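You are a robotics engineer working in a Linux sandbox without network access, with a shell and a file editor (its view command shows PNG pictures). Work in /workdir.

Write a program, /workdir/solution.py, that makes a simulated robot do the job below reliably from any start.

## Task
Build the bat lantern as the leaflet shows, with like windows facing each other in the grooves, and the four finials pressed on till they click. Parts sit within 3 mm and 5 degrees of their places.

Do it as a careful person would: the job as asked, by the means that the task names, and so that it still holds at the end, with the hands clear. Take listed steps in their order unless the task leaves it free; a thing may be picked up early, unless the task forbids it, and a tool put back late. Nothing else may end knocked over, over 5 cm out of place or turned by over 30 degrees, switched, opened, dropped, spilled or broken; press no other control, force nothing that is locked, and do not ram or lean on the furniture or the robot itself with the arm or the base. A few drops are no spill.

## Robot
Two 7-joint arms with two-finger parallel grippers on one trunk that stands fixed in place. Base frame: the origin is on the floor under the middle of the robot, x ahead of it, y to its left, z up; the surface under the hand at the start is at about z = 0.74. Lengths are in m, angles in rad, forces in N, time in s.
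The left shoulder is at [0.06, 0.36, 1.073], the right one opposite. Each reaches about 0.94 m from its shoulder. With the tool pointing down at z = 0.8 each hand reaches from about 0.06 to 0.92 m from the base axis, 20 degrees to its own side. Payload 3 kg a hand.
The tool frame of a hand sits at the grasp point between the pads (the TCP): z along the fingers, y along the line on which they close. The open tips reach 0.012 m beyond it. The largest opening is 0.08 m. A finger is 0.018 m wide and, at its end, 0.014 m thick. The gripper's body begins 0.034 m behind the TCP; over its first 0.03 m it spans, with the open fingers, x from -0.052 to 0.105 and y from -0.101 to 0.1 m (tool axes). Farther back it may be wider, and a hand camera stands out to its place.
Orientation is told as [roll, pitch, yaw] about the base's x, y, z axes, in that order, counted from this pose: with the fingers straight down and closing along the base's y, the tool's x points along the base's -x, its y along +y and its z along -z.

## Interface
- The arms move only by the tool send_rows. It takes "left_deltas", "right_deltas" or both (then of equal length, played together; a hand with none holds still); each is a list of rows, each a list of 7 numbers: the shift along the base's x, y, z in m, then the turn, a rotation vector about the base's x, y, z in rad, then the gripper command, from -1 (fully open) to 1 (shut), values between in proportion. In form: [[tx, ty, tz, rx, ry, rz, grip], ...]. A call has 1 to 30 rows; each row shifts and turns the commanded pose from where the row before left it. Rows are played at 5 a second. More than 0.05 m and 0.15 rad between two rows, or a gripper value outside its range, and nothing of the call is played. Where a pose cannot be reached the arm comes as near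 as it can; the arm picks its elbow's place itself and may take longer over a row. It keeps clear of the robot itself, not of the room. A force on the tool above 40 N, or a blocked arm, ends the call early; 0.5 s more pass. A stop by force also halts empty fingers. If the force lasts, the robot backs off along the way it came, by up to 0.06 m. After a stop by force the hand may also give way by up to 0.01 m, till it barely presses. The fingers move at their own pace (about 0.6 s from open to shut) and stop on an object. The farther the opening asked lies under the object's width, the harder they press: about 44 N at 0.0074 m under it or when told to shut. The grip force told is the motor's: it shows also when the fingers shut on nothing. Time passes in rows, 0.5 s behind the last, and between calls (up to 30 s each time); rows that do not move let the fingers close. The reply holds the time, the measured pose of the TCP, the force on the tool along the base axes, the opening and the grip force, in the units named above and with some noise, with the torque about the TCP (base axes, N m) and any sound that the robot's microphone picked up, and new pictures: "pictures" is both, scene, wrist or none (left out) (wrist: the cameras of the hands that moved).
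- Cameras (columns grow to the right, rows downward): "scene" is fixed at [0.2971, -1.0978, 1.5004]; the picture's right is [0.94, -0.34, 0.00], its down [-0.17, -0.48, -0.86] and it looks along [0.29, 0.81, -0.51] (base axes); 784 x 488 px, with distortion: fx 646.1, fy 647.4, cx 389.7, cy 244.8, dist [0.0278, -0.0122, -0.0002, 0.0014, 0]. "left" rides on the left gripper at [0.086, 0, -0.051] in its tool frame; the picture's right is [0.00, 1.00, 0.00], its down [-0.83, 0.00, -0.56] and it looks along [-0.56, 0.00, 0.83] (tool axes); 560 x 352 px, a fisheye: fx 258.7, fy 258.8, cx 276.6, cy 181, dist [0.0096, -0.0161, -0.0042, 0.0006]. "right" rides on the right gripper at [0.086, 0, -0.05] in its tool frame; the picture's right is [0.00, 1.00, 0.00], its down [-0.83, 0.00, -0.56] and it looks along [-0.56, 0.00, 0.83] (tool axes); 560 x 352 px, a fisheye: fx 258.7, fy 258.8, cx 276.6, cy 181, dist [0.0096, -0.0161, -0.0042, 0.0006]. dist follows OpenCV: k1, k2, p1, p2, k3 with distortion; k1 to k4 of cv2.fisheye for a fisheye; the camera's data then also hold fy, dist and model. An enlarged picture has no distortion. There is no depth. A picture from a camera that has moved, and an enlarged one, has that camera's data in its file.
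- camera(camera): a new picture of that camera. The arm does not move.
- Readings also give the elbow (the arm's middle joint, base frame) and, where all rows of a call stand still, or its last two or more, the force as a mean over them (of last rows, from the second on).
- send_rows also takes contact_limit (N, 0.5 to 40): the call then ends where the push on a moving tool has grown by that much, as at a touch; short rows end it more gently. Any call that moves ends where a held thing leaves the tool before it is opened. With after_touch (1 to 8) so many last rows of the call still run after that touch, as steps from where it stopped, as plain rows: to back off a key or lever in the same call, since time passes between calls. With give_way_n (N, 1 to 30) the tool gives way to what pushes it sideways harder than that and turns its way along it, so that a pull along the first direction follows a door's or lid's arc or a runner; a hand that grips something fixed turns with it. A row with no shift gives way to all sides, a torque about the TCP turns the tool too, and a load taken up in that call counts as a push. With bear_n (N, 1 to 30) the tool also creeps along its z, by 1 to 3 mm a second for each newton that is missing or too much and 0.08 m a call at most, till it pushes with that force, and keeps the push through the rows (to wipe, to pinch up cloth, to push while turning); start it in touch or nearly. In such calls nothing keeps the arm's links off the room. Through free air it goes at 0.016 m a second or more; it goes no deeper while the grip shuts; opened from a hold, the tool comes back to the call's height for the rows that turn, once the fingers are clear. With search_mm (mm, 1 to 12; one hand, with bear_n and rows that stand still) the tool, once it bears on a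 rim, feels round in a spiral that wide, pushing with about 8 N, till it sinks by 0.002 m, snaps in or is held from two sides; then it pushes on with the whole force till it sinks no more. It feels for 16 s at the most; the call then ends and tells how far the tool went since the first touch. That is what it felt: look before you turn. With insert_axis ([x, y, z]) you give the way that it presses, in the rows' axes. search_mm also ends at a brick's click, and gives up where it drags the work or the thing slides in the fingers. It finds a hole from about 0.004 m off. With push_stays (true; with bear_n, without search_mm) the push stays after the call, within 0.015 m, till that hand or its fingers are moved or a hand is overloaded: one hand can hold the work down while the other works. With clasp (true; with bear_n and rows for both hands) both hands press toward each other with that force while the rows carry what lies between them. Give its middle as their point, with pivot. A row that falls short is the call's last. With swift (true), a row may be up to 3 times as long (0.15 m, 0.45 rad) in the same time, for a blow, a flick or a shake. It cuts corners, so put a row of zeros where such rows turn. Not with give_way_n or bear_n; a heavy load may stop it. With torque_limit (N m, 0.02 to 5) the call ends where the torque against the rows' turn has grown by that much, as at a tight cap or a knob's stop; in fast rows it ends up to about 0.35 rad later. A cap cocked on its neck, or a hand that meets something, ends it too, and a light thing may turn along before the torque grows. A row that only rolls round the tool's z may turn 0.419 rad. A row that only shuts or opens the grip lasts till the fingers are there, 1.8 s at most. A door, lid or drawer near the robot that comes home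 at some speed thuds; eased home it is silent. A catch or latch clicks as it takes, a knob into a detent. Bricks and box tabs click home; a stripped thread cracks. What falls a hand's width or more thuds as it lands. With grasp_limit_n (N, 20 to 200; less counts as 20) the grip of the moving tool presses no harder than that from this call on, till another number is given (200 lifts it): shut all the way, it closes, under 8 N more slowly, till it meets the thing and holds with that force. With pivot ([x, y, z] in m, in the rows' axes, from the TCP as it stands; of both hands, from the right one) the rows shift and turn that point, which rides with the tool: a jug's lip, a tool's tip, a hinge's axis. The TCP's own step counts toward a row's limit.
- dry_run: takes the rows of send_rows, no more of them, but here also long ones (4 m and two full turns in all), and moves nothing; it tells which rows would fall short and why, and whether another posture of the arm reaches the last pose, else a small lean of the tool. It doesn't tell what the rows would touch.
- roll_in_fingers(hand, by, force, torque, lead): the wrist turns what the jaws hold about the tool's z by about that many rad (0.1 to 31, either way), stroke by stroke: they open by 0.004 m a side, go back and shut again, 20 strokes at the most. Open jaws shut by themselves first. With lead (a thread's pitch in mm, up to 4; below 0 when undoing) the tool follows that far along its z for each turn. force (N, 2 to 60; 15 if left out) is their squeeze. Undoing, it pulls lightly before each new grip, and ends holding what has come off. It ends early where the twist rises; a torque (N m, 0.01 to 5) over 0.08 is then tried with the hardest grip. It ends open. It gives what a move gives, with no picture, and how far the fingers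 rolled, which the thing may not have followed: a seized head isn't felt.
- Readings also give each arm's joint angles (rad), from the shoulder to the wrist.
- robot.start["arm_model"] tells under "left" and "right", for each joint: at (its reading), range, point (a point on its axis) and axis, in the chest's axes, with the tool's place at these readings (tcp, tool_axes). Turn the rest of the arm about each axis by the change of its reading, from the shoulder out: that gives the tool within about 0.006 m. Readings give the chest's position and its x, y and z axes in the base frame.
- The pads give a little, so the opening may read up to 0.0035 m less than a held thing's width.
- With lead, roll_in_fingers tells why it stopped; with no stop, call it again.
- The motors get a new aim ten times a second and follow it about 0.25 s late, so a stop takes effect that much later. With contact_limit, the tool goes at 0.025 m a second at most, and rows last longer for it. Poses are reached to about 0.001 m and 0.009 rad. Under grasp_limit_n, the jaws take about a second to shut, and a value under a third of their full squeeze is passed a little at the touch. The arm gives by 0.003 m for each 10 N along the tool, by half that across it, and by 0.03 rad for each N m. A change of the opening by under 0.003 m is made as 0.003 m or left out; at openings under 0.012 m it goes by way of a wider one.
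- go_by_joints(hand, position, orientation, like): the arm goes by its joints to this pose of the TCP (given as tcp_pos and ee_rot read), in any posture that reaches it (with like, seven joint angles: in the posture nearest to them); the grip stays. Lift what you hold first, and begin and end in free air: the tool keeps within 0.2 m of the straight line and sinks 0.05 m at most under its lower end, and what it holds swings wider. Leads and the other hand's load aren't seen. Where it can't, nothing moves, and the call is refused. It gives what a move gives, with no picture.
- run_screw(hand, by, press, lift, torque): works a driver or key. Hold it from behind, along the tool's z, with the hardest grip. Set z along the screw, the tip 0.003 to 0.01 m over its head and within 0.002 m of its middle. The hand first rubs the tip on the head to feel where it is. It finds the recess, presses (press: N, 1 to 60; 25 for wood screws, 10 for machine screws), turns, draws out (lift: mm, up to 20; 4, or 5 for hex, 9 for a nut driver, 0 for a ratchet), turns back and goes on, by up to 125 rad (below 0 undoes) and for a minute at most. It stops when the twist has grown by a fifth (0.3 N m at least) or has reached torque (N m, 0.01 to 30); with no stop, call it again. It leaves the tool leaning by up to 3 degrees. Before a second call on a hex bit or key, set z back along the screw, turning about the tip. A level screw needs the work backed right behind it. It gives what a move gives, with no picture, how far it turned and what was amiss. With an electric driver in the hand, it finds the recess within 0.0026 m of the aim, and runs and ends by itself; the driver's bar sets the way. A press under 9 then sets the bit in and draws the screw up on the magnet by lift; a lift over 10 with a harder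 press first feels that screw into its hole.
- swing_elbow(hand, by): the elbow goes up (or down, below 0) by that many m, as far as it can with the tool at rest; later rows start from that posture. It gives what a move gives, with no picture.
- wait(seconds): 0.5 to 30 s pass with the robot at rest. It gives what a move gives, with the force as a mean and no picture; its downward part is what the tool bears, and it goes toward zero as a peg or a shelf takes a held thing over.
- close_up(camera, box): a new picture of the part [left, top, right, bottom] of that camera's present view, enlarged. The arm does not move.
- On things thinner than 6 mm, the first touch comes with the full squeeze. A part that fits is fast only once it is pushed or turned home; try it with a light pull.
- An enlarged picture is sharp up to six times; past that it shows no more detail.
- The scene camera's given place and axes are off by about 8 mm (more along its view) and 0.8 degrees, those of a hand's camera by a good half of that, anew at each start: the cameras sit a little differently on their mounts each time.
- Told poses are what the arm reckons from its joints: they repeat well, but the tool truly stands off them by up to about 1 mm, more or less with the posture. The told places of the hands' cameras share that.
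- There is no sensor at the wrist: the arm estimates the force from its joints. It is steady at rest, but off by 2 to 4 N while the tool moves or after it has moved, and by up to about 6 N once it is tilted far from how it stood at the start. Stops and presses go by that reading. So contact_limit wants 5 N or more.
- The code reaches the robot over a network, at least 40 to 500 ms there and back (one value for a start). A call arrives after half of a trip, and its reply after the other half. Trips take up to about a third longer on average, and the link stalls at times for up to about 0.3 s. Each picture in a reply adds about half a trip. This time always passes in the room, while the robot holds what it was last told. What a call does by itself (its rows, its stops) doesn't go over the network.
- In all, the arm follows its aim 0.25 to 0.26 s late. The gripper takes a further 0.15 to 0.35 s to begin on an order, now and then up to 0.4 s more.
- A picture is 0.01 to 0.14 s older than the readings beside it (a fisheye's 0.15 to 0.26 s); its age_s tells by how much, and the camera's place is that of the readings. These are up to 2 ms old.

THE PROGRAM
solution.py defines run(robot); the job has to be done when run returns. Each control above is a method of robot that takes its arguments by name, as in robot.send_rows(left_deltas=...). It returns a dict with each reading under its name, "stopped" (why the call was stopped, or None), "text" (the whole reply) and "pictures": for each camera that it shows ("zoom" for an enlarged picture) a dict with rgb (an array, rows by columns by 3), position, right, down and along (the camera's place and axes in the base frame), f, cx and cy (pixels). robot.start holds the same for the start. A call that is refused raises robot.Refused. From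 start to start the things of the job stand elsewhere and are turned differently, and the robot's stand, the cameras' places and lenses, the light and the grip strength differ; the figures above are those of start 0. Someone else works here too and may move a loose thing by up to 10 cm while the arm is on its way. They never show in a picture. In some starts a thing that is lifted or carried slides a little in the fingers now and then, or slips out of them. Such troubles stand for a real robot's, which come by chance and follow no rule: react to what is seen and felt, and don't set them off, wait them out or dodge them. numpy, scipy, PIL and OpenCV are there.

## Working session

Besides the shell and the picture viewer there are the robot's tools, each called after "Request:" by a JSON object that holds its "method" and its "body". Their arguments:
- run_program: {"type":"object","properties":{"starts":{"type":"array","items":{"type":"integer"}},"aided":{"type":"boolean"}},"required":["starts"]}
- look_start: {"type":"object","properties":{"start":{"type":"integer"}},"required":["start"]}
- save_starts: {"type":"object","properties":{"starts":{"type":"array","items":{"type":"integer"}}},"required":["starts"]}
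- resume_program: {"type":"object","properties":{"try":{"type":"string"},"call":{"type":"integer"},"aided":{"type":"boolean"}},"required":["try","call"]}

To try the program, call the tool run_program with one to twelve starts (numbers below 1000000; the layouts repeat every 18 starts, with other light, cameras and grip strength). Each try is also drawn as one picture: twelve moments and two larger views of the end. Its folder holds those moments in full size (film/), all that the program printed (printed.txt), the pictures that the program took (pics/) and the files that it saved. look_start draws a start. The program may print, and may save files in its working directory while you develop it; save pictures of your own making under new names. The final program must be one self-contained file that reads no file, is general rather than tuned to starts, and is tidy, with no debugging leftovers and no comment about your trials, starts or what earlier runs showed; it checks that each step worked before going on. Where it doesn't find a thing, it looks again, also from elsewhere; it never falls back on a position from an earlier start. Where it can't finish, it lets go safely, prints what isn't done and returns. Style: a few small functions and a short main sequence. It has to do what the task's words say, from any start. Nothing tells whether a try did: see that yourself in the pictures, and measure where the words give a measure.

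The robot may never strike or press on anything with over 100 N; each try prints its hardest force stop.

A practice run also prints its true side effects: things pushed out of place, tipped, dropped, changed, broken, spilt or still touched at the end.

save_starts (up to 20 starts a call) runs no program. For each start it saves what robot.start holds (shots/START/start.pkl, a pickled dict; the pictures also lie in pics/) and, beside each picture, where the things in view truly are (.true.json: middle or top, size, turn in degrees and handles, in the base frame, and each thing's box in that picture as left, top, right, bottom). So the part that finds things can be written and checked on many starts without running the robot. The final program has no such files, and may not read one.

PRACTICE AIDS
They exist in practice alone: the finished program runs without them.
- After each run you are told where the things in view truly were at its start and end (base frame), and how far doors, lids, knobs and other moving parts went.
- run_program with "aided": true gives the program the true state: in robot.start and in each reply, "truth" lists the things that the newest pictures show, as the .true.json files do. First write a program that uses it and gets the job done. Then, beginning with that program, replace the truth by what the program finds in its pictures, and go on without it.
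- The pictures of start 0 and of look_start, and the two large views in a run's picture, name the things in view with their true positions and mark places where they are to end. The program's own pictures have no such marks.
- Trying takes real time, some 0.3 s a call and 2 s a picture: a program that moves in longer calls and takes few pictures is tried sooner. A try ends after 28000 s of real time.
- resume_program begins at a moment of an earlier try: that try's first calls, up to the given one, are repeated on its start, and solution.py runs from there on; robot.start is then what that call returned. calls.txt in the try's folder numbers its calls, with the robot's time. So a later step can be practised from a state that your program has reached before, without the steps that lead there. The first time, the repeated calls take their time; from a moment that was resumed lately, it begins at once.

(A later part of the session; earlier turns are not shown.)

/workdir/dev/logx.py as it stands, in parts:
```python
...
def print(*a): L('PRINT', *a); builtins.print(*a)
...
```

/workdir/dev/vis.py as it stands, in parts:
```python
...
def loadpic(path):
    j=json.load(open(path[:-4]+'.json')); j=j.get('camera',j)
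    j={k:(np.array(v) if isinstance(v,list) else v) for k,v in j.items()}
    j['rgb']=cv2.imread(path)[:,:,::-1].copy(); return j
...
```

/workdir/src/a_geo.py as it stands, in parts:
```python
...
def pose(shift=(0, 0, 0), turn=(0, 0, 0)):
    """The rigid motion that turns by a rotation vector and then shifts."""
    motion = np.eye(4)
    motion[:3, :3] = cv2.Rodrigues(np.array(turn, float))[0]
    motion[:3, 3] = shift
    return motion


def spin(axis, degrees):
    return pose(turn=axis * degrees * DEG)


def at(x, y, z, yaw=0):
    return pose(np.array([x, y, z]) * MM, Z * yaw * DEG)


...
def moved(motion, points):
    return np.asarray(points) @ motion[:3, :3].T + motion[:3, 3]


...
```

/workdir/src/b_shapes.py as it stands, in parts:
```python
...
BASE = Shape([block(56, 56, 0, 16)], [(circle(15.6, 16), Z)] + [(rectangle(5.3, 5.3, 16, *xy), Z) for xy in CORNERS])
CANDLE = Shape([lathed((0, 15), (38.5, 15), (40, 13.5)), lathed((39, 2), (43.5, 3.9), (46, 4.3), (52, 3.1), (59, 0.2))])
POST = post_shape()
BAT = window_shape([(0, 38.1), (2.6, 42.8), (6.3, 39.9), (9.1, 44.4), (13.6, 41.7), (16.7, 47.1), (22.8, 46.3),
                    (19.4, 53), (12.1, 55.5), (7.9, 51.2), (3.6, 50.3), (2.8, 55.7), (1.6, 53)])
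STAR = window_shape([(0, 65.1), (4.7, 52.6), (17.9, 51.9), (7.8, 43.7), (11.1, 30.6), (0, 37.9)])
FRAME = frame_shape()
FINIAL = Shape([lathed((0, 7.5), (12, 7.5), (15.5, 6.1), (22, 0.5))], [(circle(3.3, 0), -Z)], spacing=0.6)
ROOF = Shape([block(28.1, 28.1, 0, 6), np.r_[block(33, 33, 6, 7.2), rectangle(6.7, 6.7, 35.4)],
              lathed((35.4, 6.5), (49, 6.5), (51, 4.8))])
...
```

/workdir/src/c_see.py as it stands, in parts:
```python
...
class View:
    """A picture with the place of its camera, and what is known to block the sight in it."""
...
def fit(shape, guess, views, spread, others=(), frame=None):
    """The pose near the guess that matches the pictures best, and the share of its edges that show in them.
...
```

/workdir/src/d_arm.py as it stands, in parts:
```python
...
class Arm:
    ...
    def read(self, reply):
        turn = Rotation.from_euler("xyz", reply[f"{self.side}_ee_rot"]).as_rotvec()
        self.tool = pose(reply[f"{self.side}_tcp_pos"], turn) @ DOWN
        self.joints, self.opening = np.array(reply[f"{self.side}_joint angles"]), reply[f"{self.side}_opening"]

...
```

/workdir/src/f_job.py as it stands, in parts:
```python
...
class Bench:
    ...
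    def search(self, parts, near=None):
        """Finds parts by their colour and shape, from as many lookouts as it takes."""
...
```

```bash
cd /workdir; for s in 21 24 26 27 28 30 31; do echo "-- $s"; grep -v LANTERN runs/016_start$s/log.txt | grep -B4 "PRINT the fin.*\(between\|stay\|beside\)\|PRINT the right" | grep -v advance | cut -c1-200; done
```

```text
-- 21
 507.8       play r {'contact_limit': 7} err [0.54, -4.93, 11.03] [0.32, 3.68, 0.18] z 934.5 F [3.2, 1.2, 1.7] w 0.0024 stopped in row 21 toucha
 507.8   -> slide_in False off [-4.74, -3.98, 90.12] [0.32, 3.68, 0.18]
 510.2       play r {} err [-2.3, -1.2, -0.78] [-0.11, 0.0, -0.02] z 959.6 F [1.4, 0.1, -1.6] w 0.0024 
 511.2       play r {} err [-1.65, -5.73, -1.07] [0.2, 3.68, 0.15] z 959.4 F [1.4, 0.3, -1.6] w 0.0024 
 511.2 PRINT the right arm did not arrive: None
--
 869.1   -> plan_for finial w15 left -78/44>-90/-29 aside cost 14.5 goal [569.0, 152.0, 742.0]
 879.0    nof#185 FINIAL sh 0.80 (0.80/188) moved [0.04, 0.95, 1.18] [-2.83, -0.46, 0.68] at [607.3, 288.2, 748.8] rpy[-4.6, 87.1, -82.2] TRUTH d[-0.4, -0.5, 2.4] yaw 103.0 tilt 90
 886.9       play l {'contact_limit': 7} err [0.71, -0.3, 4.8] [0.11, -0.05, 0.02] z 761.1 F [0.4, -0.1, 1.3] w 0.0235 stopped in row 6 touchan
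 888.1 PRINT the fingers met something beside the finial
-- 24
 173.3   -> plan_for finial w23 left -16/2>29/0 aside cost 24.6 goal [421.0, -24.0, 747.0]
 188.8    nof#50 FINIAL sh 0.68 (0.67/251) moved [0.6, 0.46, 0.6] [-0.23, 0.47, 1.27] at [539.9, 46.9, 753.7] rpy[-93.5, 87.4, -138.9] TRUTH d[0.6, 1.0, 0.6] yaw 48.0 tilt 90
 195.6       play l {'contact_limit': 7} err [-0.07, -0.71, -0.06] [0.03, 0.01, 0.23] z 760.1 F [-2.1, 1.5, -0.9] w 0.033 
 198.3 PRINT the finial is not between the fingers
-- 26
 856.2   -> plan_for finial w23 left -75/-3>45/0 aside cost 25.1 goal [433.0, 20.0, 747.0]
 861.5    nof#168 FINIAL sh 0.60 (0.60/246) moved [-0.23, 0.47, 0.42] [-1.92, 0.38, 0.21] at [778.2, 286.5, 753.2] rpy[66.9, 85.3, -53.5] TRUTH d[-0.4, 0.0, 0.6] yaw -31.0 tilt 90
 869.5       play l {'contact_limit': 7} err [-0.47, -0.42, 0.22] [-0.24, -0.08, -0.08] z 760.8 F [2.7, -1.1, -0.5] w 0.0331 
 872.1 PRINT the finial is not between the fingers
-- 27
 560.8   -> pick w 0.0131
 564.9    nof#141 FINIAL sh 0.35 (0.20/152 0.48/134) moved [0.11, -0.49, 0.73] [0.73, 0.93, -0.01] at [398.0, -14.4, 777.5] rpy[-152.2, -89.0, -27.7] TRUTH d[6.0, -3.4, -2.6] yaw -130.0 tilt 88
 570.1       play r {'contact_limit': 7} err [1.09, 0.22, 3.58] [0.17, -0.21, -0.38] z 752.9 F [1.7, 0.1, 1.0] w 0.0131 stopped in row 9 touchan
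 574.0    nof#142 FINIAL sh 0.18 (0.17/252) moved [-1.28, 3.88, 0.34] [0.01, -0.04, 2.24] at [397.1, -9.5, 747.7] rpy[-13.7, -90.0, -164.0] TRUTH d[3.1, 0.9, 0.7] yaw -132.0 tilt 90
 574.0 PRINT the finial did not stay where it was put
--
 678.5   -> plan_for finial w23 left -21/-2>-45/0 aside cost 24.5 goal [398.0, -13.0, 747.0]
 690.3    nof#160 FINIAL sh 0.63 (0.63/250) moved [0.41, -1.0, 0.66] [-0.91, -0.2, -0.39] at [506.5, -13.6, 754.0] rpy[-93.3, 87.0, -70.3] TRUTH d[-0.3, 0.7, 1.0] yaw -67.0 tilt 90
 697.2       play l {'contact_limit': 7} err [-0.01, 0.25, 0.59] [-0.27, 0.1, 0.2] z 761.1 F [0.1, -0.7, 3.4] w 0.0335 
 699.2 PRINT the finial is not between the fingers
-- 28
 755.2    nof#176 FINIAL sh 0.42 (0.22/119 0.56/147) moved [5.06, -4.37, 2.7] [-4.95, -5.42, -1.48] at [464.6, 2.0, 779.4] rpy[41.7, -82.5, 136.6] TRUTH d[0.5, 2.7, 0.5] yaw -138.0 tilt 94
 758.1       play r {} err [-0.99, 2.0, 0.37] [-0.14, -0.18, 0.12] z 759.6 F [-0.8, -0.6, 1.1] w 0.014 
 760.4       play r {'contact_limit': 7} err [-0.19, 0.5, 5.37] [-0.09, -0.46, 0.21] z 753.6 F [-0.1, -1.5, 0.4] w 0.014 stopped in row 9 touchan
 764.2    nof#177 FINIAL sh 0.36 (0.36/171) moved [-0.81, -4.07, -0.36] [0.21, -0.7, -6.85] at [457.7, 4.2, 747.2] rpy[-20.4, -89.3, -166.5] TRUTH d[2.6, 0.9, 0.3] yaw -133.0 tilt 90
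 764.2 PRINT the finial did not stay where it was put
--
 904.1   -> pick w 0.0129
 907.5    nof#203 FINIAL sh 0.25 (0.26/178 -) moved [-1.36, 1.32, 1.65] [0.35, 0.29, -0.33] at [456.8, 10.0, 779.3] rpy[-112.5, -89.6, -67.8] TRUTH d[4.8, -1.0, -1.8] yaw -114.0 tilt 102
 912.9       play l {'contact_limit': 7} err [0.78, -1.22, 5.35] [-0.06, -0.11, 0.27] z 752.7 F [-0.7, 1.2, 1.0] w 0.0129 stopped in row 8 touchan
 917.0    nof#204 FINIAL sh 0.23 (0.21/252) moved [-6.0, 3.92, -0.11] [-0.13, 0.43, 4.55] at [452.5, 12.2, 747.5] rpy[165.4, -89.6, 19.1] TRUTH d[0.5, 0.1, 0.4] yaw -143.0 tilt 90
 917.0 PRINT the finial did not stay where it was put
-- 30
 549.4   -> pick w 0.0136
 558.0    nof#140 FINIAL sh 0.33 (0.33/75 -) moved [0.02, -0.49, -2.27] [-0.37, 0.29, -0.32] at [469.4, -15.2, 775.7] rpy[148.2, -89.5, 31.7] TRUTH d[-4.6, 6.7, -5.4] yaw 50.0 tilt 88
 563.2       play l {'contact_limit': 7} err [0.12, -0.21, 1.13] [0.08, -0.24, -0.11] z 752.6 F [0.4, 1.2, 2.0] w 0.0136 
 566.0    nof#141 FINIAL sh 0.24 (0.25/166) moved [-1.39, -2.88, -0.09] [0.22, 0.56, -3.57] at [467.8, -18.1, 747.3] rpy[-160.5, -89.4, -23.1] TRUTH d[-5.3, 3.2, 0.2] yaw 44.0 tilt 90
 566.0 PRINT the finial did not stay where it was put
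-- 31
  69.4   -> plan_for finial w23 left -33/-16>30/-15 aside cost 26.1 goal [506.0, 20.0, 747.0]
  85.1    nof#48 FINIAL sh 0.63 (0.63/255) moved [0.08, 0.61, 0.4] [0.93, -1.17, 0.02] at [803.9, 22.7, 753.6] rpy[94.2, 85.9, 31.2] TRUTH d[-0.1, -0.1, 0.6] yaw 29.0 tilt 90
  90.7       play l {'contact_limit': 7} err [0.2, 0.42, 0.22] [-0.16, -0.12, 0.37] z 763.1 F [1.9, -1.5, 1.3] w 0.0329 
  92.6 PRINT the finial is not between the fingers
```

```bash
cd /workdir; for s in 24 26 27 31; do echo "-- $s"; grep -v "LANTERN\|NONE" runs/016_start$s/log.txt | grep -A9 "PRINT the fin.*between" | grep -v "advance\|search" | cut -c1-200; done; echo; grep -h -A8 "plan_for finial w23" runs/016*/log.txt | grep "plan_for finial w23\|pick w\|PRINT" | cut -c1-100
```

```text
-- 24
 198.3 PRINT the finial is not between the fingers
 208.7    rest1#52 FINIAL sh 0.24 (0.26/249 0.17/162) moved [0.0, 0.0, 0.0] [0.0, 0.0, 0.0] at [548.7, 47.3, 754.6] rpy[-122.8, 86.9, -167.6] TRUTH d[26.5, -18.5, 1.3] yaw 42.0 tilt 90
 208.7    rest13#54 FINIAL sh 0.82 (0.87/159 0.79/259) moved [0.0, 0.0, 0.0] [0.0, 0.0, 0.0] at [450.6, 10.3, 746.6] rpy[71.3, 84.0, 158.6] TRUTH d[0.1, 0.3, -0.1] yaw 178.0 tilt 90
 223.8    nof#55 FINIAL sh 0.84 (0.88/146 0.80/168) moved [0.24, 0.53, 0.4] [2.13, -2.72, 1.14] at [450.8, 10.9, 747.4] rpy[53.8, 86.2, 142.2] TRUTH d[0.1, 0.8, 0.9] yaw 178.0 tilt 90
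 223.8   -> plan_for candle w30 left -105/0>-32/0 seat cost 2.0 goal [625.0, 48.0, 756.0]
 233.2    nof#56 CANDLE sh 0.89 (0.88/227) moved [-0.53, -0.49, 1.07] [-0.42, 0.55, -2.91] at [681.9, 340.6, 746.7] rpy[-0.2, 0.2, 1.1] TRUTH d[-0.1, 1.7, 1.2] yaw -109.0 tilt 0
 240.1       play l {'contact_limit': 7} err [0.32, 0.06, 0.67] [-0.12, -0.22, -0.02] z 779.8 F [-2.5, -0.5, 3.6] w 0.04 
-- 26
 872.1 PRINT the finial is not between the fingers
 883.1    rest1#170 FINIAL sh 0.16 (0.09/164 1.00/16) moved [0.0, 0.0, 0.0] [0.0, 0.0, 0.0] at [778.6, 284.7, 751.9] rpy[73.1, 84.7, -50.1] TRUTH d[11.5, -65.5, -4.8] yaw 73.0 tilt 0
 883.1    rest13#172 FINIAL sh 0.94 (0.92/172 0.96/168) moved [0.0, 0.0, 0.0] [0.0, 0.0, 0.0] at [760.4, 341.7, 746.2] rpy[0.8, -0.6, 3.7] TRUTH d[-0.7, 0.5, 0.2] yaw 73.0 tilt 0
 898.4    nof#173 FINIAL sh 0.92 (0.93/172 0.93/173) moved [-0.05, -0.24, 0.72] [-0.98, -0.14, -1.23] at [760.6, 341.6, 746.1] rpy[-0.2, -0.7, 2.4] TRUTH d[-0.5, 0.7, 0.1] yaw 73.0 tilt 0
 898.4   -> plan_for finial w15 left -27/0>-27/0 seat cost 4.3 goal [594.0, -14.0, 860.0]
 908.5    nof#174 FINIAL sh 0.87 (0.86/188) moved [-0.2, -0.31, 0.6] [0.57, 1.25, 6.18] at [760.7, 341.3, 746.0] rpy[0.5, 0.5, 8.6] TRUTH d[-0.2, 0.3, -0.0] yaw 73.0 tilt 0
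 916.6       play l {'contact_limit': 7} err [0.07, -0.34, 0.61] [0.21, -0.11, -0.11] z 760.0 F [1.8, 0.5, -2.0] w 0.0251 
-- 27
 699.2 PRINT the finial is not between the fingers
 708.4    rest1#162 FINIAL sh 0.07 (0.09/249 0.06/256) moved [0.0, 0.0, 0.0] [0.0, 0.0, 0.0] at [507.4, -14.2, 752.6] rpy[-105.4, 86.1, -82.4] TRUTH d[72.5, 0.1, 5.4] yaw -160.0 tilt 90
 708.4    rest13#164 FINIAL sh 0.89 (0.78/146 0.87/176) moved [0.0, 0.0, 0.0] [0.0, 0.0, 0.0] at [441.2, 0.5, 746.5] rpy[-12.6, 87.4, -83.1] TRUTH d[-0.1, 0.1, 0.0] yaw -160.0 tilt 90
 719.2    nof#165 FINIAL sh 0.76 (0.79/193 0.74/250) moved [0.2, 0.4, -0.36] [-0.81, -0.4, 0.7] at [441.4, 0.9, 747.0] rpy[-27.1, 89.0, -96.9] TRUTH d[0.2, 0.6, 0.2] yaw -160.0 tilt 90
 719.2   -> plan_for finial w23 right -9/15>59/14 aside cost 26.5 goal [384.0, -133.0, 747.0]
 728.6    nof#166 FINIAL sh 0.66 (0.65/243) moved [-1.38, 0.29, 1.0] [-0.94, 0.38, -0.51] at [439.9, 1.2, 748.4] rpy[-56.6, 88.6, -126.9] TRUTH d[-1.4, 0.8, 1.5] yaw -160.0 tilt 90
 734.4       play r {'contact_limit': 7} err [0.04, -0.21, -0.58] [-0.32, 0.0, -0.35] z 754.8 F [-0.2, 0.8, 2.1] w 0.0329 
-- 31
  92.6 PRINT the finial is not between the fingers
 102.3    rest1#50 FINIAL sh 0.51 (0.29/190 0.41/165) moved [0.0, 0.0, 0.0] [0.0, 0.0, 0.0] at [781.7, 41.0, 753.5] rpy[62.7, 73.4, 1.7] TRUTH d[0.8, -1.6, 1.9] yaw -136.0 tilt 90
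 102.3    rest13#52 FINIAL sh 0.68 (0.75/247 0.58/146) moved [0.0, 0.0, 0.0] [0.0, 0.0, 0.0] at [778.9, 40.7, 751.6] rpy[-58.0, 86.7, -103.4] TRUTH d[0.6, -0.1, -1.1] yaw -136.0 tilt 90
 112.6    nof#53 FINIAL sh 0.63 (0.73/248 0.39/94) moved [-0.25, -0.26, -2.11] [-2.13, -1.65, -0.24] at [777.9, 40.3, 751.1] rpy[-49.6, 85.9, -95.3] TRUTH d[-0.4, -0.5, -1.4] yaw -136.0 tilt 90
 112.6   -> plan_for candle w30 right 23/-14>30/-15 seat cost 3.3 goal [709.0, -58.0, 756.0]
 129.4    nof#54 CANDLE sh 0.86 (0.86/220) moved [0.84, 1.19, 0.92] [0.43, -0.51, -1.14] at [823.2, -47.4, 746.7] rpy[0.2, -0.5, 2.4] TRUTH d[0.9, -0.5, 1.2] yaw 131.0 tilt 0
 134.7       play r {'contact_limit': 7} err [-0.45, -0.16, -0.43] [-0.16, 0.04, 0.16] z 778.8 F [-0.8, 1.2, 1.2] w 0.04 

 747.6   -> plan_for finial w23 left 64/1>-90/0 aside cost 25.5 goal [558.0, 109.0, 748.0]
 769.2   -> pick w 0.0213
 173.3   -> plan_for finial w23 left -16/2>29/0 aside cost 24.6 goal [421.0, -24.0, 747.0]
 198.3 PRINT the finial is not between the fingers
 811.5   -> plan_for finial w23 left 18/0>-30/0 aside cost 24.9 goal [423.0, 16.0, 747.0]
 827.0 PRINT the finial is not where it was seen
 854.4   -> plan_for finial w23 right 14/-24>-120/-30 aside cost 31.5 goal [440.0, -104.0, 747.0]
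 878.5   -> pick w 0.0217
 856.2   -> plan_for finial w23 left -75/-3>45/0 aside cost 25.1 goal [433.0, 20.0, 747.0]
 872.1 PRINT the finial is not between the fingers
 546.2   -> plan_for finial w23 right 3/-1>-45/0 aside cost 25.2 goal [398.0, -13.0, 747.0]
 560.8   -> pick w 0.0131
 574.0 PRINT the finial did not stay where it was put
 678.5   -> plan_for finial w23 left -21/-2>-45/0 aside cost 24.5 goal [398.0, -13.0, 747.0]
 699.2 PRINT the finial is not between the fingers
 719.2   -> plan_for finial w23 right -9/15>59/14 aside cost 26.5 goal [384.0, -133.0, 747.0]
 737.9   -> pick w 0.0215
  93.2   -> plan_for finial w23 right 164/1>29/0 aside cost 24.9 goal [459.0, 8.0, 748.0]
 121.2   -> pick w 0.0140
 732.6   -> plan_for finial w23 right -5/0>135/0 aside cost 25.0 goal [459.0, 8.0, 748.0]
 749.8   -> pick w 0.0140
 886.1   -> plan_for finial w23 left 11/0>-45/0 aside cost 24.9 goal [459.0, 8.0, 748.0]
 904.1   -> pick w 0.0129
 917.0 PRINT the finial did not stay where it was put
 527.5   -> plan_for finial w23 left 0/3>135/0 aside cost 25.8 goal [469.0, -15.0, 747.0]
 549.4   -> pick w 0.0136
 566.0 PRINT the finial did not stay where it was put
  69.4   -> plan_for finial w23 left -33/-16>30/-15 aside cost 26.1 goal [506.0, 20.0, 747.0]
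  92.6 PRINT the finial is not between the fingers
 204.7   -> plan_for finial w23 left -135/11>-90/14 aside cost 26.2 goal [506.0, 140.0, 747.0]
 229.2   -> pick w 0.0214
1586.3   -> plan_for finial w23 left -5/1>-165/0 aside cost 25.0 goal [442.0, -8.0, 748.0]
1611.5   -> pick w 0.0138
 749.5   -> plan_for finial w23 left -25/-11>-105/-14 aside cost 25.6 goal [458.0, -7.0, 747.0]
 766.7   -> pick w 0.0218
```

```bash
cd /workdir; cat > /tmp/a.py <<'EOF'
import re,glob
for f in sorted(glob.glob('/workdir/runs/01[56]*/log.txt')):
    L=[l for l in open(f) if 'LANTERN' not in l]
    for i,l in enumerate(L):
        m=re.search(r'plan_for finial w23 (\w+) (-?\d+)/(-?\d+)',l)
        if m:
            n=re.search(r'FINIAL sh.*yaw (-?[\d.]+) tilt',L[i+1]+L[i+2])
            out=next((x.strip()[7:] for x in L[i+1:i+9] if 'pick w' in x or 'PRINT' in x),None)
            if n and out: th=(int(m[2])+90-(float(n[1])-90))%180; print(round(min(th,180-th)),m[3],f[14:25],out)
EOF
python3 /tmp/a.py | sort -n
```

```text
1 1 016_start21  -> pick w 0.0213
1 10 015_start12   -> pick w 0.0216
1 11 016_start31  -> pick w 0.0214
12 -11 016_start35  -> pick w 0.0218
24 0 016_start24 RINT the finial is not where it was seen
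28 -24 016_start24  -> pick w 0.0217
29 15 016_start27  -> pick w 0.0215
31 2 015_start12 PRINT the finial is not between the fingers
43 -11 015_start11 RINT the finial has moved
44 -3 016_start26 RINT the finial is not between the fingers
44 3 016_start30  -> pick w 0.0136
45 -1 016_start27  -> pick w 0.0131
45 0 016_start28  -> pick w 0.0129
46 -2 016_start27 RINT the finial is not between the fingers
48 -26 015_start11  -> pick w 0.0138
48 0 016_start28  -> pick w 0.0140
60 -2 015_start10  -> pick w 0.0137
60 1 016_start28  -> pick w 0.0140
62 -16 016_start31 INT the finial is not between the fingers
64 2 016_start24 RINT the finial is not between the fingers
73 1 016_start32   -> pick w 0.0138
81 -14 015_start11 RINT the finial has moved
```

```bash
cd /workdir; cat > dev/fl.py <<'EOF'
exec(open('/workdir/dev/vis.py').read())
SH={k:v for k,v in globals().items() if isinstance(v,Shape)}
def fits_of(run):
    f=open(f'/workdir/runs/{run}/fits.pkl','rb'); out=[]
    while True:
        try: out.append(pickle.load(f))
        except EOFError: return out
_idx={}
def views_of(run,e):
    if run not in _idx:
        _idx[run]=[]
        for j in glob.glob(f'/workdir/runs/{run}/pics/*.json'):
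            if 'true' in j: continue
            d=json.load(open(j)); d=d.get('camera',d)
            if 'position' in d: _idx[run].append((np.r_[np.array(d['position'])*1e4,d['cx'],d['cy']],j[:-5]+'.png'))
    out=[]
    for v in e['views']:
        k=np.r_[np.array(v['key'][0])*1e4,v['key'][1:]]; d,p=min((norm(a-k),p) for a,p in _idx[run])
        if d>2: return None
        w=View(loadpic(p)); w.camera=v['camera']; w.screens=[(SH[n],P) for n,P in v['screens']]; out.append(w)
    return out
def others_of(e): return [(SH[n],P) for n,P in e['others']]
TN=dict(CANDLE='pillar candle', POST='grooved post', BAT='bat window', STAR='star window', FRAME='top frame', FINIAL='finial', ROOF='lantern roof',BASE='lantern base')
def truth(e):
    c=moved(e['place'],SH[e['shape']].middle); ts=[t for t in e['truth'] if t['name']==TN[e['shape']]]
    return min(ts,key=lambda t:norm(t['centre']-c)) if ts else None
EOF
cat > /tmp/a.py <<'EOF'
exec(open('/workdir/dev/fl.py').read())
F=at(0,0,110)@spin(X,180)
for run in ('016_start31','016_start32','015_start11','015_start10'):
    for e in fits_of(run):
        if e['shape']!='POST' or e['share']<0.6: continue
        t=truth(e)
        if t['tilt']<20 or t['tilt']>170 and e['n']%5: continue
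        vs=views_of(run,e)
        if vs is None: print('no views'); continue
        r=[fit(POST,P,vs,(1,1,1,1,1,1),others_of(e),pose(moved(P,POST.middle))) for P in (e['place'],e['place']@F)]
        err=[norm(moved(P,POST.middle)-t['centre'])*1000 for P,_ in r]
        k=int(err[1]<err[0]); print(run,e['n'],e['who'],len(vs),'right %.2f wrong %.2f'%(r[k][1],r[1-k][1]),'FLIPPED' if k else '',np.round(err,1),t['tilt'])
EOF
python3 /tmp/a.py
```

```text
016_start31 90 rest 2 right 0.86 wrong 0.81  [1.6 4.5] 90
016_start31 91 find_again 2 right 0.82 wrong 0.77  [1.1 5.2] 90
016_start31 95 rest 2 right 0.90 wrong 0.85  [1.5 4.8] 90
016_start31 96 find_again 2 right 0.77 wrong 0.75 FLIPPED [17.5 17.1] 90
016_start31 100 rest 2 right 0.86 wrong 0.80  [1.  5.3] 90
016_start31 101 find_again 2 right 0.77 wrong 0.72  [1.3 4.7] 90
016_start31 105 rest 2 right 0.73 wrong 0.74 FLIPPED [16.  10.1] 90
016_start31 106 find_again 2 right 0.74 wrong 0.76 FLIPPED [18.5 17.3] 90
016_start31 110 rest 2 right 0.69 wrong 0.71 FLIPPED [18.8 12.5] 93
016_start31 111 find_again 2 right 0.65 wrong 0.65 FLIPPED [18.9 13.4] 93
016_start31 112 pick 1 right 0.93 wrong 0.83 FLIPPED [6.6 0.6] 93
016_start31 113 pick 1 right 0.92 wrong 0.83 FLIPPED [5.7 2.4] 93
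016_start31 125 aim 2 right 0.87 wrong 0.80 FLIPPED [6.  0.7] 180
016_start31 142 rest 2 right 0.87 wrong 0.83  [0.2 5.9] 90
016_start31 143 find_again 2 right 0.88 wrong 0.83  [2.9 6.2] 90
016_start31 144 pick 1 right 0.86 wrong 0.78  [1.  6.8] 90
016_start32 72 rest 2 right 0.83 wrong 0.79  [0.8 5.6] 90
016_start32 73 find_again 2 right 0.83 wrong 0.76  [0.8 6.2] 90
016_start32 75 rest 2 right 0.60 wrong 0.60  [30.  35.9] 90
016_start32 77 rest 2 right 0.91 wrong 0.87 FLIPPED [5.7 1.2] 90
016_start32 78 find_again 2 right 0.88 wrong 0.81 FLIPPED [5.7 1.3] 90
016_start32 79 pick 1 right 0.94 wrong 0.85 FLIPPED [5.2 1.3] 90
016_start32 85 aim 2 right 0.93 wrong 0.83 FLIPPED [5.6 0.5] 180
016_start32 100 let_go 1 right 0.76 wrong 0.76  [0.9 4.2] 180
016_start32 110 aim 2 right 0.91 wrong 0.82 FLIPPED [5.9 1.2] 179
016_start32 135 aim 2 right 0.92 wrong 0.84 FLIPPED [6.8 1.7] 180
016_start32 148 rest 2 right 0.82 wrong 0.78  [3.4 7.3] 90
016_start32 149 find_again 2 right 0.86 wrong 0.81  [1.3 5.6] 90
016_start32 164 pick 1 right 0.94 wrong 0.83  [1.8 6.9] 90
015_start11 68 rest 2 right 0.88 wrong 0.83  [1.2 6.7] 90
015_start11 69 find_again 2 right 0.86 wrong 0.80  [1.5 7. ] 90
015_start11 70 pick 1 right 0.90 wrong 0.84  [2.2 7.1] 90
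```

```bash
cd /workdir && wc -l src/*.py && cat src/a_geo.py src/b_shapes.py
```

```text
  171 src/a_geo.py
  115 src/b_shapes.py
  218 src/c_see.py
  192 src/d_arm.py
  115 src/e_plan.py
  472 src/f_job.py
 1283 total
"""Builds the bat lantern: candle, posts, windows, top frame, finials, roof.

Every part is found by fitting its shape to the edges in the hand cameras' pictures. Grasps are
planned against what was found, and each part is aimed by sight, felt home and then looked at.
Poses are 4 x 4 matrices in the base frame; shapes are written in mm.
"""
from collections import namedtuple
from contextlib import suppress
from copy import copy
from itertools import chain, islice, product, takewhile

import cv2
import numpy as np
from numpy.linalg import inv, norm
from scipy.optimize import least_squares
from scipy.spatial import ConvexHull, KDTree
from scipy.spatial.transform import Rotation

MM, DEG = 0.001, np.pi / 180
X, Y, Z = np.eye(3)
RANDOM = np.random.default_rng(1)


# ---------------------------------------------------------------- geometry

def pose(shift=(0, 0, 0), turn=(0, 0, 0)):
    """The rigid motion that turns by a rotation vector and then shifts."""
    motion = np.eye(4)
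    motion[:3, :3] = cv2.Rodrigues(np.array(turn, float))[0]
    motion[:3, 3] = shift
    return motion


def spin(axis, degrees):
    return pose(turn=axis * degrees * DEG)


def at(x, y, z, yaw=0):
    return pose(np.array([x, y, z]) * MM, Z * yaw * DEG)


def raised(place, height):
    return pose(Z * height) @ place


def tilt(place):
    """Degrees between a pose's z axis and the vertical, up or down."""
    return np.arccos(np.minimum(abs(place[..., 2, 2]), 1)) / DEG


def yaw_of(place):
    return np.arctan2(place[1, 0], place[0, 0]) / DEG


def moved(motion, points):
    return np.asarray(points) @ motion[:3, :3].T + motion[:3, 3]


def step_between(start, goal):
    """Shift and rotation vector, along the base axes, that lead from one pose to another."""
    turn = Rotation.from_matrix(goal[:3, :3] @ start[:3, :3].T).as_rotvec()
    return np.r_[goal[:3, 3] - start[:3, 3], turn]


def unit(vectors):
    return vectors / np.maximum(norm(vectors, axis=-1, keepdims=True), 1e-12)


def rectangle(half_x, half_y, z, x=0, y=0):
    return np.array([(x + i * half_x, y + j * half_y, z) for i, j in zip((1, -1, -1, 1, 1), (1, 1, -1, -1, 1))])


def circle(radius, z, x=0, y=0):
    angles = np.arange(0, 361, 15) * DEG
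    return np.c_[x + radius * np.cos(angles), y + radius * np.sin(angles), np.full(25, z)]


def block(half_x, half_y, low, high, x=0, y=0):
    return np.r_[rectangle(half_x, half_y, low, x, y), rectangle(half_x, half_y, high, x, y)]


def lathed(*profile):
    return np.concatenate([circle(radius, z) for z, radius in profile])


def hull_edges(hull):
    """Each edge of a convex body as its two ends and the normals of its two faces."""
    for face, (triangle, neighbours) in enumerate(zip(hull.simplices, hull.neighbors)):
        for corner, other in zip(triangle, neighbours):
            normals = hull.equations[[face, other], :3]
            if other > face and normals[0] @ normals[1] < 0.9999:
                yield (*hull.points[triangle[triangle != corner]], *normals)


class Shape:
    """A rigid thing made of convex bodies, with lines (points, normal) marked on their faces."""

    def __init__(self, bodies, marks=(), spacing=1.2):
        hulls = [ConvexHull(body * MM) for body in bodies]
        self.bodies = [np.unique(hull.equations.round(6), axis=0) for hull in hulls]
        edges = [edge for hull in hulls for edge in hull_edges(hull)]
        edges += [(a * MM, b * MM, normal, normal)
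                  for outline, normal in marks for a, b in zip(outline, outline[1:])]
        edges = np.array(edges)
        self.corners = np.unique(edges[:, :2].reshape(-1, 3).round(6), axis=0)
        counts = np.ceil(norm(edges[:, 1] - edges[:, 0], axis=1) / (spacing * MM)).astype(int)
        shares = np.concatenate([(np.arange(count) + 0.5) / count for count in counts])
        edges = np.repeat(edges, counts, axis=0)
        self.points = edges[:, 0] + shares[:, None] * (edges[:, 1] - edges[:, 0])
        self.tangents, self.normals = unit(edges[:, 1] - edges[:, 0]), edges[:, 2:]
        bend = (edges[:, 2] * edges[:, 3]).sum(1)
        self.drawn = (bend < 0.7) | (bend > 0.9999)
        cells = np.round(self.points / (4 * MM))
        self.cloud = np.r_[self.corners, self.points[np.unique(cells, axis=0, return_index=True)[1]]]
        self.middle = (self.corners.min(0) + self.corners.max(0)) / 2
        self.half = self.corners.max(0) - self.middle
        self.radius = norm(self.corners - self.middle, axis=1).max()

    def distance(self, points):
        """How far points lie outside the shape, never overrated; below zero inside."""
        return np.min([(points @ body[:, :3].T + body[:, 3]).max(1) for body in self.bodies], axis=0)

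    def hides(self, points, eye, margin=-0.2 * MM):
        """Which of the points the shape, grown by the margin, hides from an eye."""
        hidden = np.zeros(len(points), bool)
        for body in self.bodies:
            height = points @ body[:, :3].T + body[:, 3] - margin
            climb = (eye - points) @ body[:, :3].T
            crossing = -height / np.where(abs(climb) < 1e-12, 1e-12, climb)
            enters = np.where(climb < 0, crossing, 0).max(1).clip(0)
            leaves = np.where(climb >= 0, crossing, 1).min(1).clip(None, 1)
            hidden |= enters < leaves
        return hidden


def joined(things):
    """One shape, to be seen in pictures, that is made of several (shape, pose)."""
    whole = copy(things[0][0])
    whole.bodies = [body @ inv(place) for shape, place in things for body in shape.bodies]
    whole.points = np.concatenate([moved(place, shape.points) for shape, place in things])
    whole.tangents = np.concatenate([shape.tangents @ place[:3, :3].T for shape, place in things])
    whole.normals = np.concatenate([shape.normals @ place[:3, :3].T for shape, place in things])
    whole.drawn = np.concatenate([shape.drawn for shape, _ in things])
    whole.radius = norm(whole.points - whole.middle, axis=1).max()
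    return whole


def gap(solids, things, least=0.03):
    """The least distance between two lists of (shape, pose), up to a limit."""
    for (solid, here), (thing, there) in product(solids, things):
        relative = inv(there) @ here
        if norm(moved(relative, solid.middle) - thing.middle) < solid.radius + thing.radius + least:
            for shape, points in ((thing, moved(relative, solid.cloud)), (solid, moved(inv(relative), thing.cloud))):
                near = (abs(points - shape.middle) < shape.half + least).all(1)
                least = shape.distance(points[near]).min(initial=least) if near.any() else least
    return least


def lowest(solids):
    return min(moved(place, shape.corners)[:, 2].min() for shape, place in solids)


def resting(shape, attitude, spot):
    """The pose of a shape that is turned like the attitude, with its middle over a spot and its lowest point level with it."""
    place = pose(spot - moved(attitude, shape.middle)) @ attitude
    return raised(place, spot[2] - lowest([(shape, place)]))


def apart(shape, here, there):
    """How far a shape in one pose is from filling its place in another."""
    return KDTree(moved(here, shape.corners)).query(moved(there, shape.corners))[0].max()


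# ---------------------------------------------------------------- the kit

CORNERS = [(40, -40), (40, 40), (-40, -40), (-40, 40)]
SOCKETS = [(-10, 165), (65, 165), (-10, 235), (65, 235)]
STANDS = [(40, -150), (110, -150), (40, -260), (110, -260)]
DOWN, LYING = spin(Y, 180), spin(Y, 90)


def window_shape(half_figure):
    figure = half_figure + [(-x, z) for x, z in half_figure[::-1] if x]
    pane = [(x * 18.1 + 8 * np.cos(a), 45 + z * 28.4 + 8 * np.sin(a))
            for quarter, (x, z) in enumerate(((1, 1), (-1, 1), (-1, -1), (1, -1)))
            for a in (quarter * 90 + np.arange(0, 91, 30)) * DEG]
    return Shape([block(34.5, 1.5, 0, 90)], [(np.array([(x, depth * side, z) for x, z in line + line[:1]]), Y * side)
                                             for line, depth in ((pane, 0.45), (figure, 0.75)) for side in (1, -1)])


def post_shape():
    groove = np.array([(9, y, z) for y, z in ((-2.1, 100.5), (-2.1, 9.5), (2.1, 9.5), (2.1, 100.5))])
    marks = [(moved(turn, outline), moved(turn, normal)) for turn in (spin(Z, a) for a in range(0, 360, 90))
             for outline, normal in ((groove, X), (rectangle(2, 2.1, 100.5, 7)[:4], Z))]
    return Shape([block(5, 5, 0, 9.5), block(9, 9, 9.5, 100.5), lathed((100.5, 3), (114.5, 3), (116, 1.5))], marks)


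def frame_shape():
    """The top frame is seen as one slab with marks, and it is in the way as four bars."""
    frame = Shape([block(52, 52, -3, 3)], [(outline, Z * side) for side in (1, -1) for outline in
                                           [rectangle(29, 29, 3 * side)] + [circle(3.4, 3 * side, *xy) for xy in CORNERS]])
    frame.bodies = Shape([moved(spin(Z, a), block(11.5, 52, -3, 3, 40.5)) for a in range(0, 360, 90)]).bodies
    return frame


BASE = Shape([block(56, 56, 0, 16)], [(circle(15.6, 16), Z)] + [(rectangle(5.3, 5.3, 16, *xy), Z) for xy in CORNERS])
CANDLE = Shape([lathed((0, 15), (38.5, 15), (40, 13.5)), lathed((39, 2), (43.5, 3.9), (46, 4.3), (52, 3.1), (59, 0.2))])
POST = post_shape()
BAT = window_shape([(0, 38.1), (2.6, 42.8), (6.3, 39.9), (9.1, 44.4), (13.6, 41.7), (16.7, 47.1), (22.8, 46.3),
                    (19.4, 53), (12.1, 55.5), (7.9, 51.2), (3.6, 50.3), (2.8, 55.7), (1.6, 53)])
STAR = window_shape([(0, 65.1), (4.7, 52.6), (17.9, 51.9), (7.8, 43.7), (11.1, 30.6), (0, 37.9)])
FRAME = frame_shape()
FINIAL = Shape([lathed((0, 7.5), (12, 7.5), (15.5, 6.1), (22, 0.5))], [(circle(3.3, 0), -Z)], spacing=0.6)
ROOF = Shape([block(28.1, 28.1, 0, 6), np.r_[block(33, 33, 6, 7.2), rectangle(6.7, 6.7, 35.4)],
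              lathed((35.4, 6.5), (49, 6.5), (51, 4.8))])
BOARD = Shape([block(11.2, 11.2, 0, 9, *xy) for xy in SOCKETS] + [block(8, 40.8, 0, 12, *xy) for xy in STANDS]
              + [block(59, 4, 0, 9, -60, y) for y in (-128, -172)], [(rectangle(260, 360, 0, 120), Z)], spacing=3)
BACKDROP = Shape([np.r_[rectangle(100, 212, 0, 278), rectangle(5, 212, 262, 333)], block(10, 600, 0, 600, 395)], spacing=8)

Grip = namedtuple("Grip", "site width cost")
Kind = namedtuple("Kind", "name shape tint turns depth rests grips")


def grips(site, width, most_lean, cost=0):
    """Ways to hold a part by a site, with the fingers closing along the site's y."""
    return [Grip(site @ spin(Y, lean) @ DOWN, width * MM, cost) for lean in range(-most_lean, most_lean + 1, 15)]


def askew_site(shape, degrees):
    """The site between the two spots where the pads meet a lying shape that is turned against them."""
    turn = spin(X, degrees) @ LYING
    reach = shape.corners @ turn[:3, 1]
    return pose(np.mean([shape.corners[abs(reach - end) < 0.6 * MM].mean(0) for end in (reach.min(), reach.max())], 0)) @ turn


POST_GRIPS = grips(at(0, 0, 89), 18, 90) + grips(at(0, 0, 60), 18, 120, cost=4) + grips(at(0, 0, 25), 18, 120, cost=6)
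WINDOW_GRIPS = grips(at(0, 0, 79), 3, 15) + [grip for z, cost in ((80, 2), (62, 5), (40, 8), (15, 8))
                                             for grip in grips(at(0, 0, z, 90), 69, 135, cost)]
FINIAL_GRIPS = grips(at(0, 0, 10.5), 15, 105) + [grip for askew in range(0, 360, 15) if askew % 180
                                                 for grip in grips(askew_site(FINIAL, askew), 23, 30, cost=3)]
UPRIGHT_OR_LYING = [np.eye(4), LYING]
WINDOW_RESTS = [np.eye(4), spin(X, 90)]
KINDS = {kind.name: kind for kind in (
    Kind("base", BASE, (0.44, 0.38, 0.9), 4, 0, [np.eye(4)], []),
    Kind("candle", CANDLE, (0.17, 0.14, 0.9), 36, 6 * MM, UPRIGHT_OR_LYING, grips(at(0, 0, 30), 30, 90)),
    Kind("post", POST, (0.84, 0.88, -1.9), 4, 9.5 * MM, UPRIGHT_OR_LYING, POST_GRIPS),
    Kind("bat window", BAT, (1.37, 2.1, -0.8), 2, 91 * MM, WINDOW_RESTS, WINDOW_GRIPS),
    Kind("star window", STAR, (1.03, -1.7, -2), 2, 91 * MM, WINDOW_RESTS, WINDOW_GRIPS),
    Kind("top frame", FRAME, (0.44, 0.38, 0.9), 4, 15.5 * MM, [np.eye(4)],
         grips(at(0, 40.5, 0), 23, 30) + grips(at(0, 40.5, 0, 180), 23, 30)),
    Kind("finial", FINIAL, (0.49, 1.15, 0), 12, 9.5 * MM, UPRIGHT_OR_LYING, FINIAL_GRIPS),
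    Kind("roof", ROOF, (-0.98, 0.73, -1), 4, 6 * MM, [np.eye(4)], grips(at(0, 0, 46.5), 13, 30)))}


class Part:
    """One piece: its seat on the base, the points of other parts that bear it, and where it is now."""

    def __init__(self, name, seat, supports=(), holder=None):
        self.kind, self.shape = KINDS[name], KINDS[name].shape
        self.seat, self.supports, self.holder = seat, supports, holder
        self.place, self.last_seen, self.seated, self.snapped = None, None, False, False
        self.tries, self.grasps = 0, []

    def lose(self):
        self.place, self.last_seen = None, self.place

    def corners(self):
        return moved(self.place, self.shape.corners)

    def middle(self):
        return moved(self.last_seen if self.place is None else self.place, self.shape.middle)


def lantern_parts():
    """All parts in the leaflet's order."""
    base = Part("base", np.eye(4))
    on_base = [(base, (*xy, 16)) for xy in CORNERS]
    posts = [Part("post", at(*xy, 6.5), on_base, at(*socket, 0)) for xy, socket in zip(CORNERS, SOCKETS)]
    windows = []
    for name, (x, y), stand in zip(["bat window"] * 2 + ["star window"] * 2, [(40, 0), (-40, 0), (0, 40), (0, -40)], STANDS):
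        grooves = [(post, ((4 * u + x) / 5, (4 * v + y) / 5, 107)) for post, (u, v) in zip(posts, CORNERS) if u == x or v == y]
        windows.append(Part(name, at(x, y, 16, 90 if x else 0), grooves, at(*stand, 0, 90)))
    frame = Part("top frame", at(0, 0, 110), [(post, (*xy, 122)) for post, xy in zip(posts, CORNERS)], at(-60, -150, 12))
    on_frame = [(frame, (*xy, 113)) for xy in CORNERS]
    return [base, Part("candle", at(0, 0, 10), on_base), *posts, *windows, frame,
            *[Part("finial", at(*xy, 113), on_frame) for xy in CORNERS], Part("roof", at(0, 0, 107), on_frame)]
```

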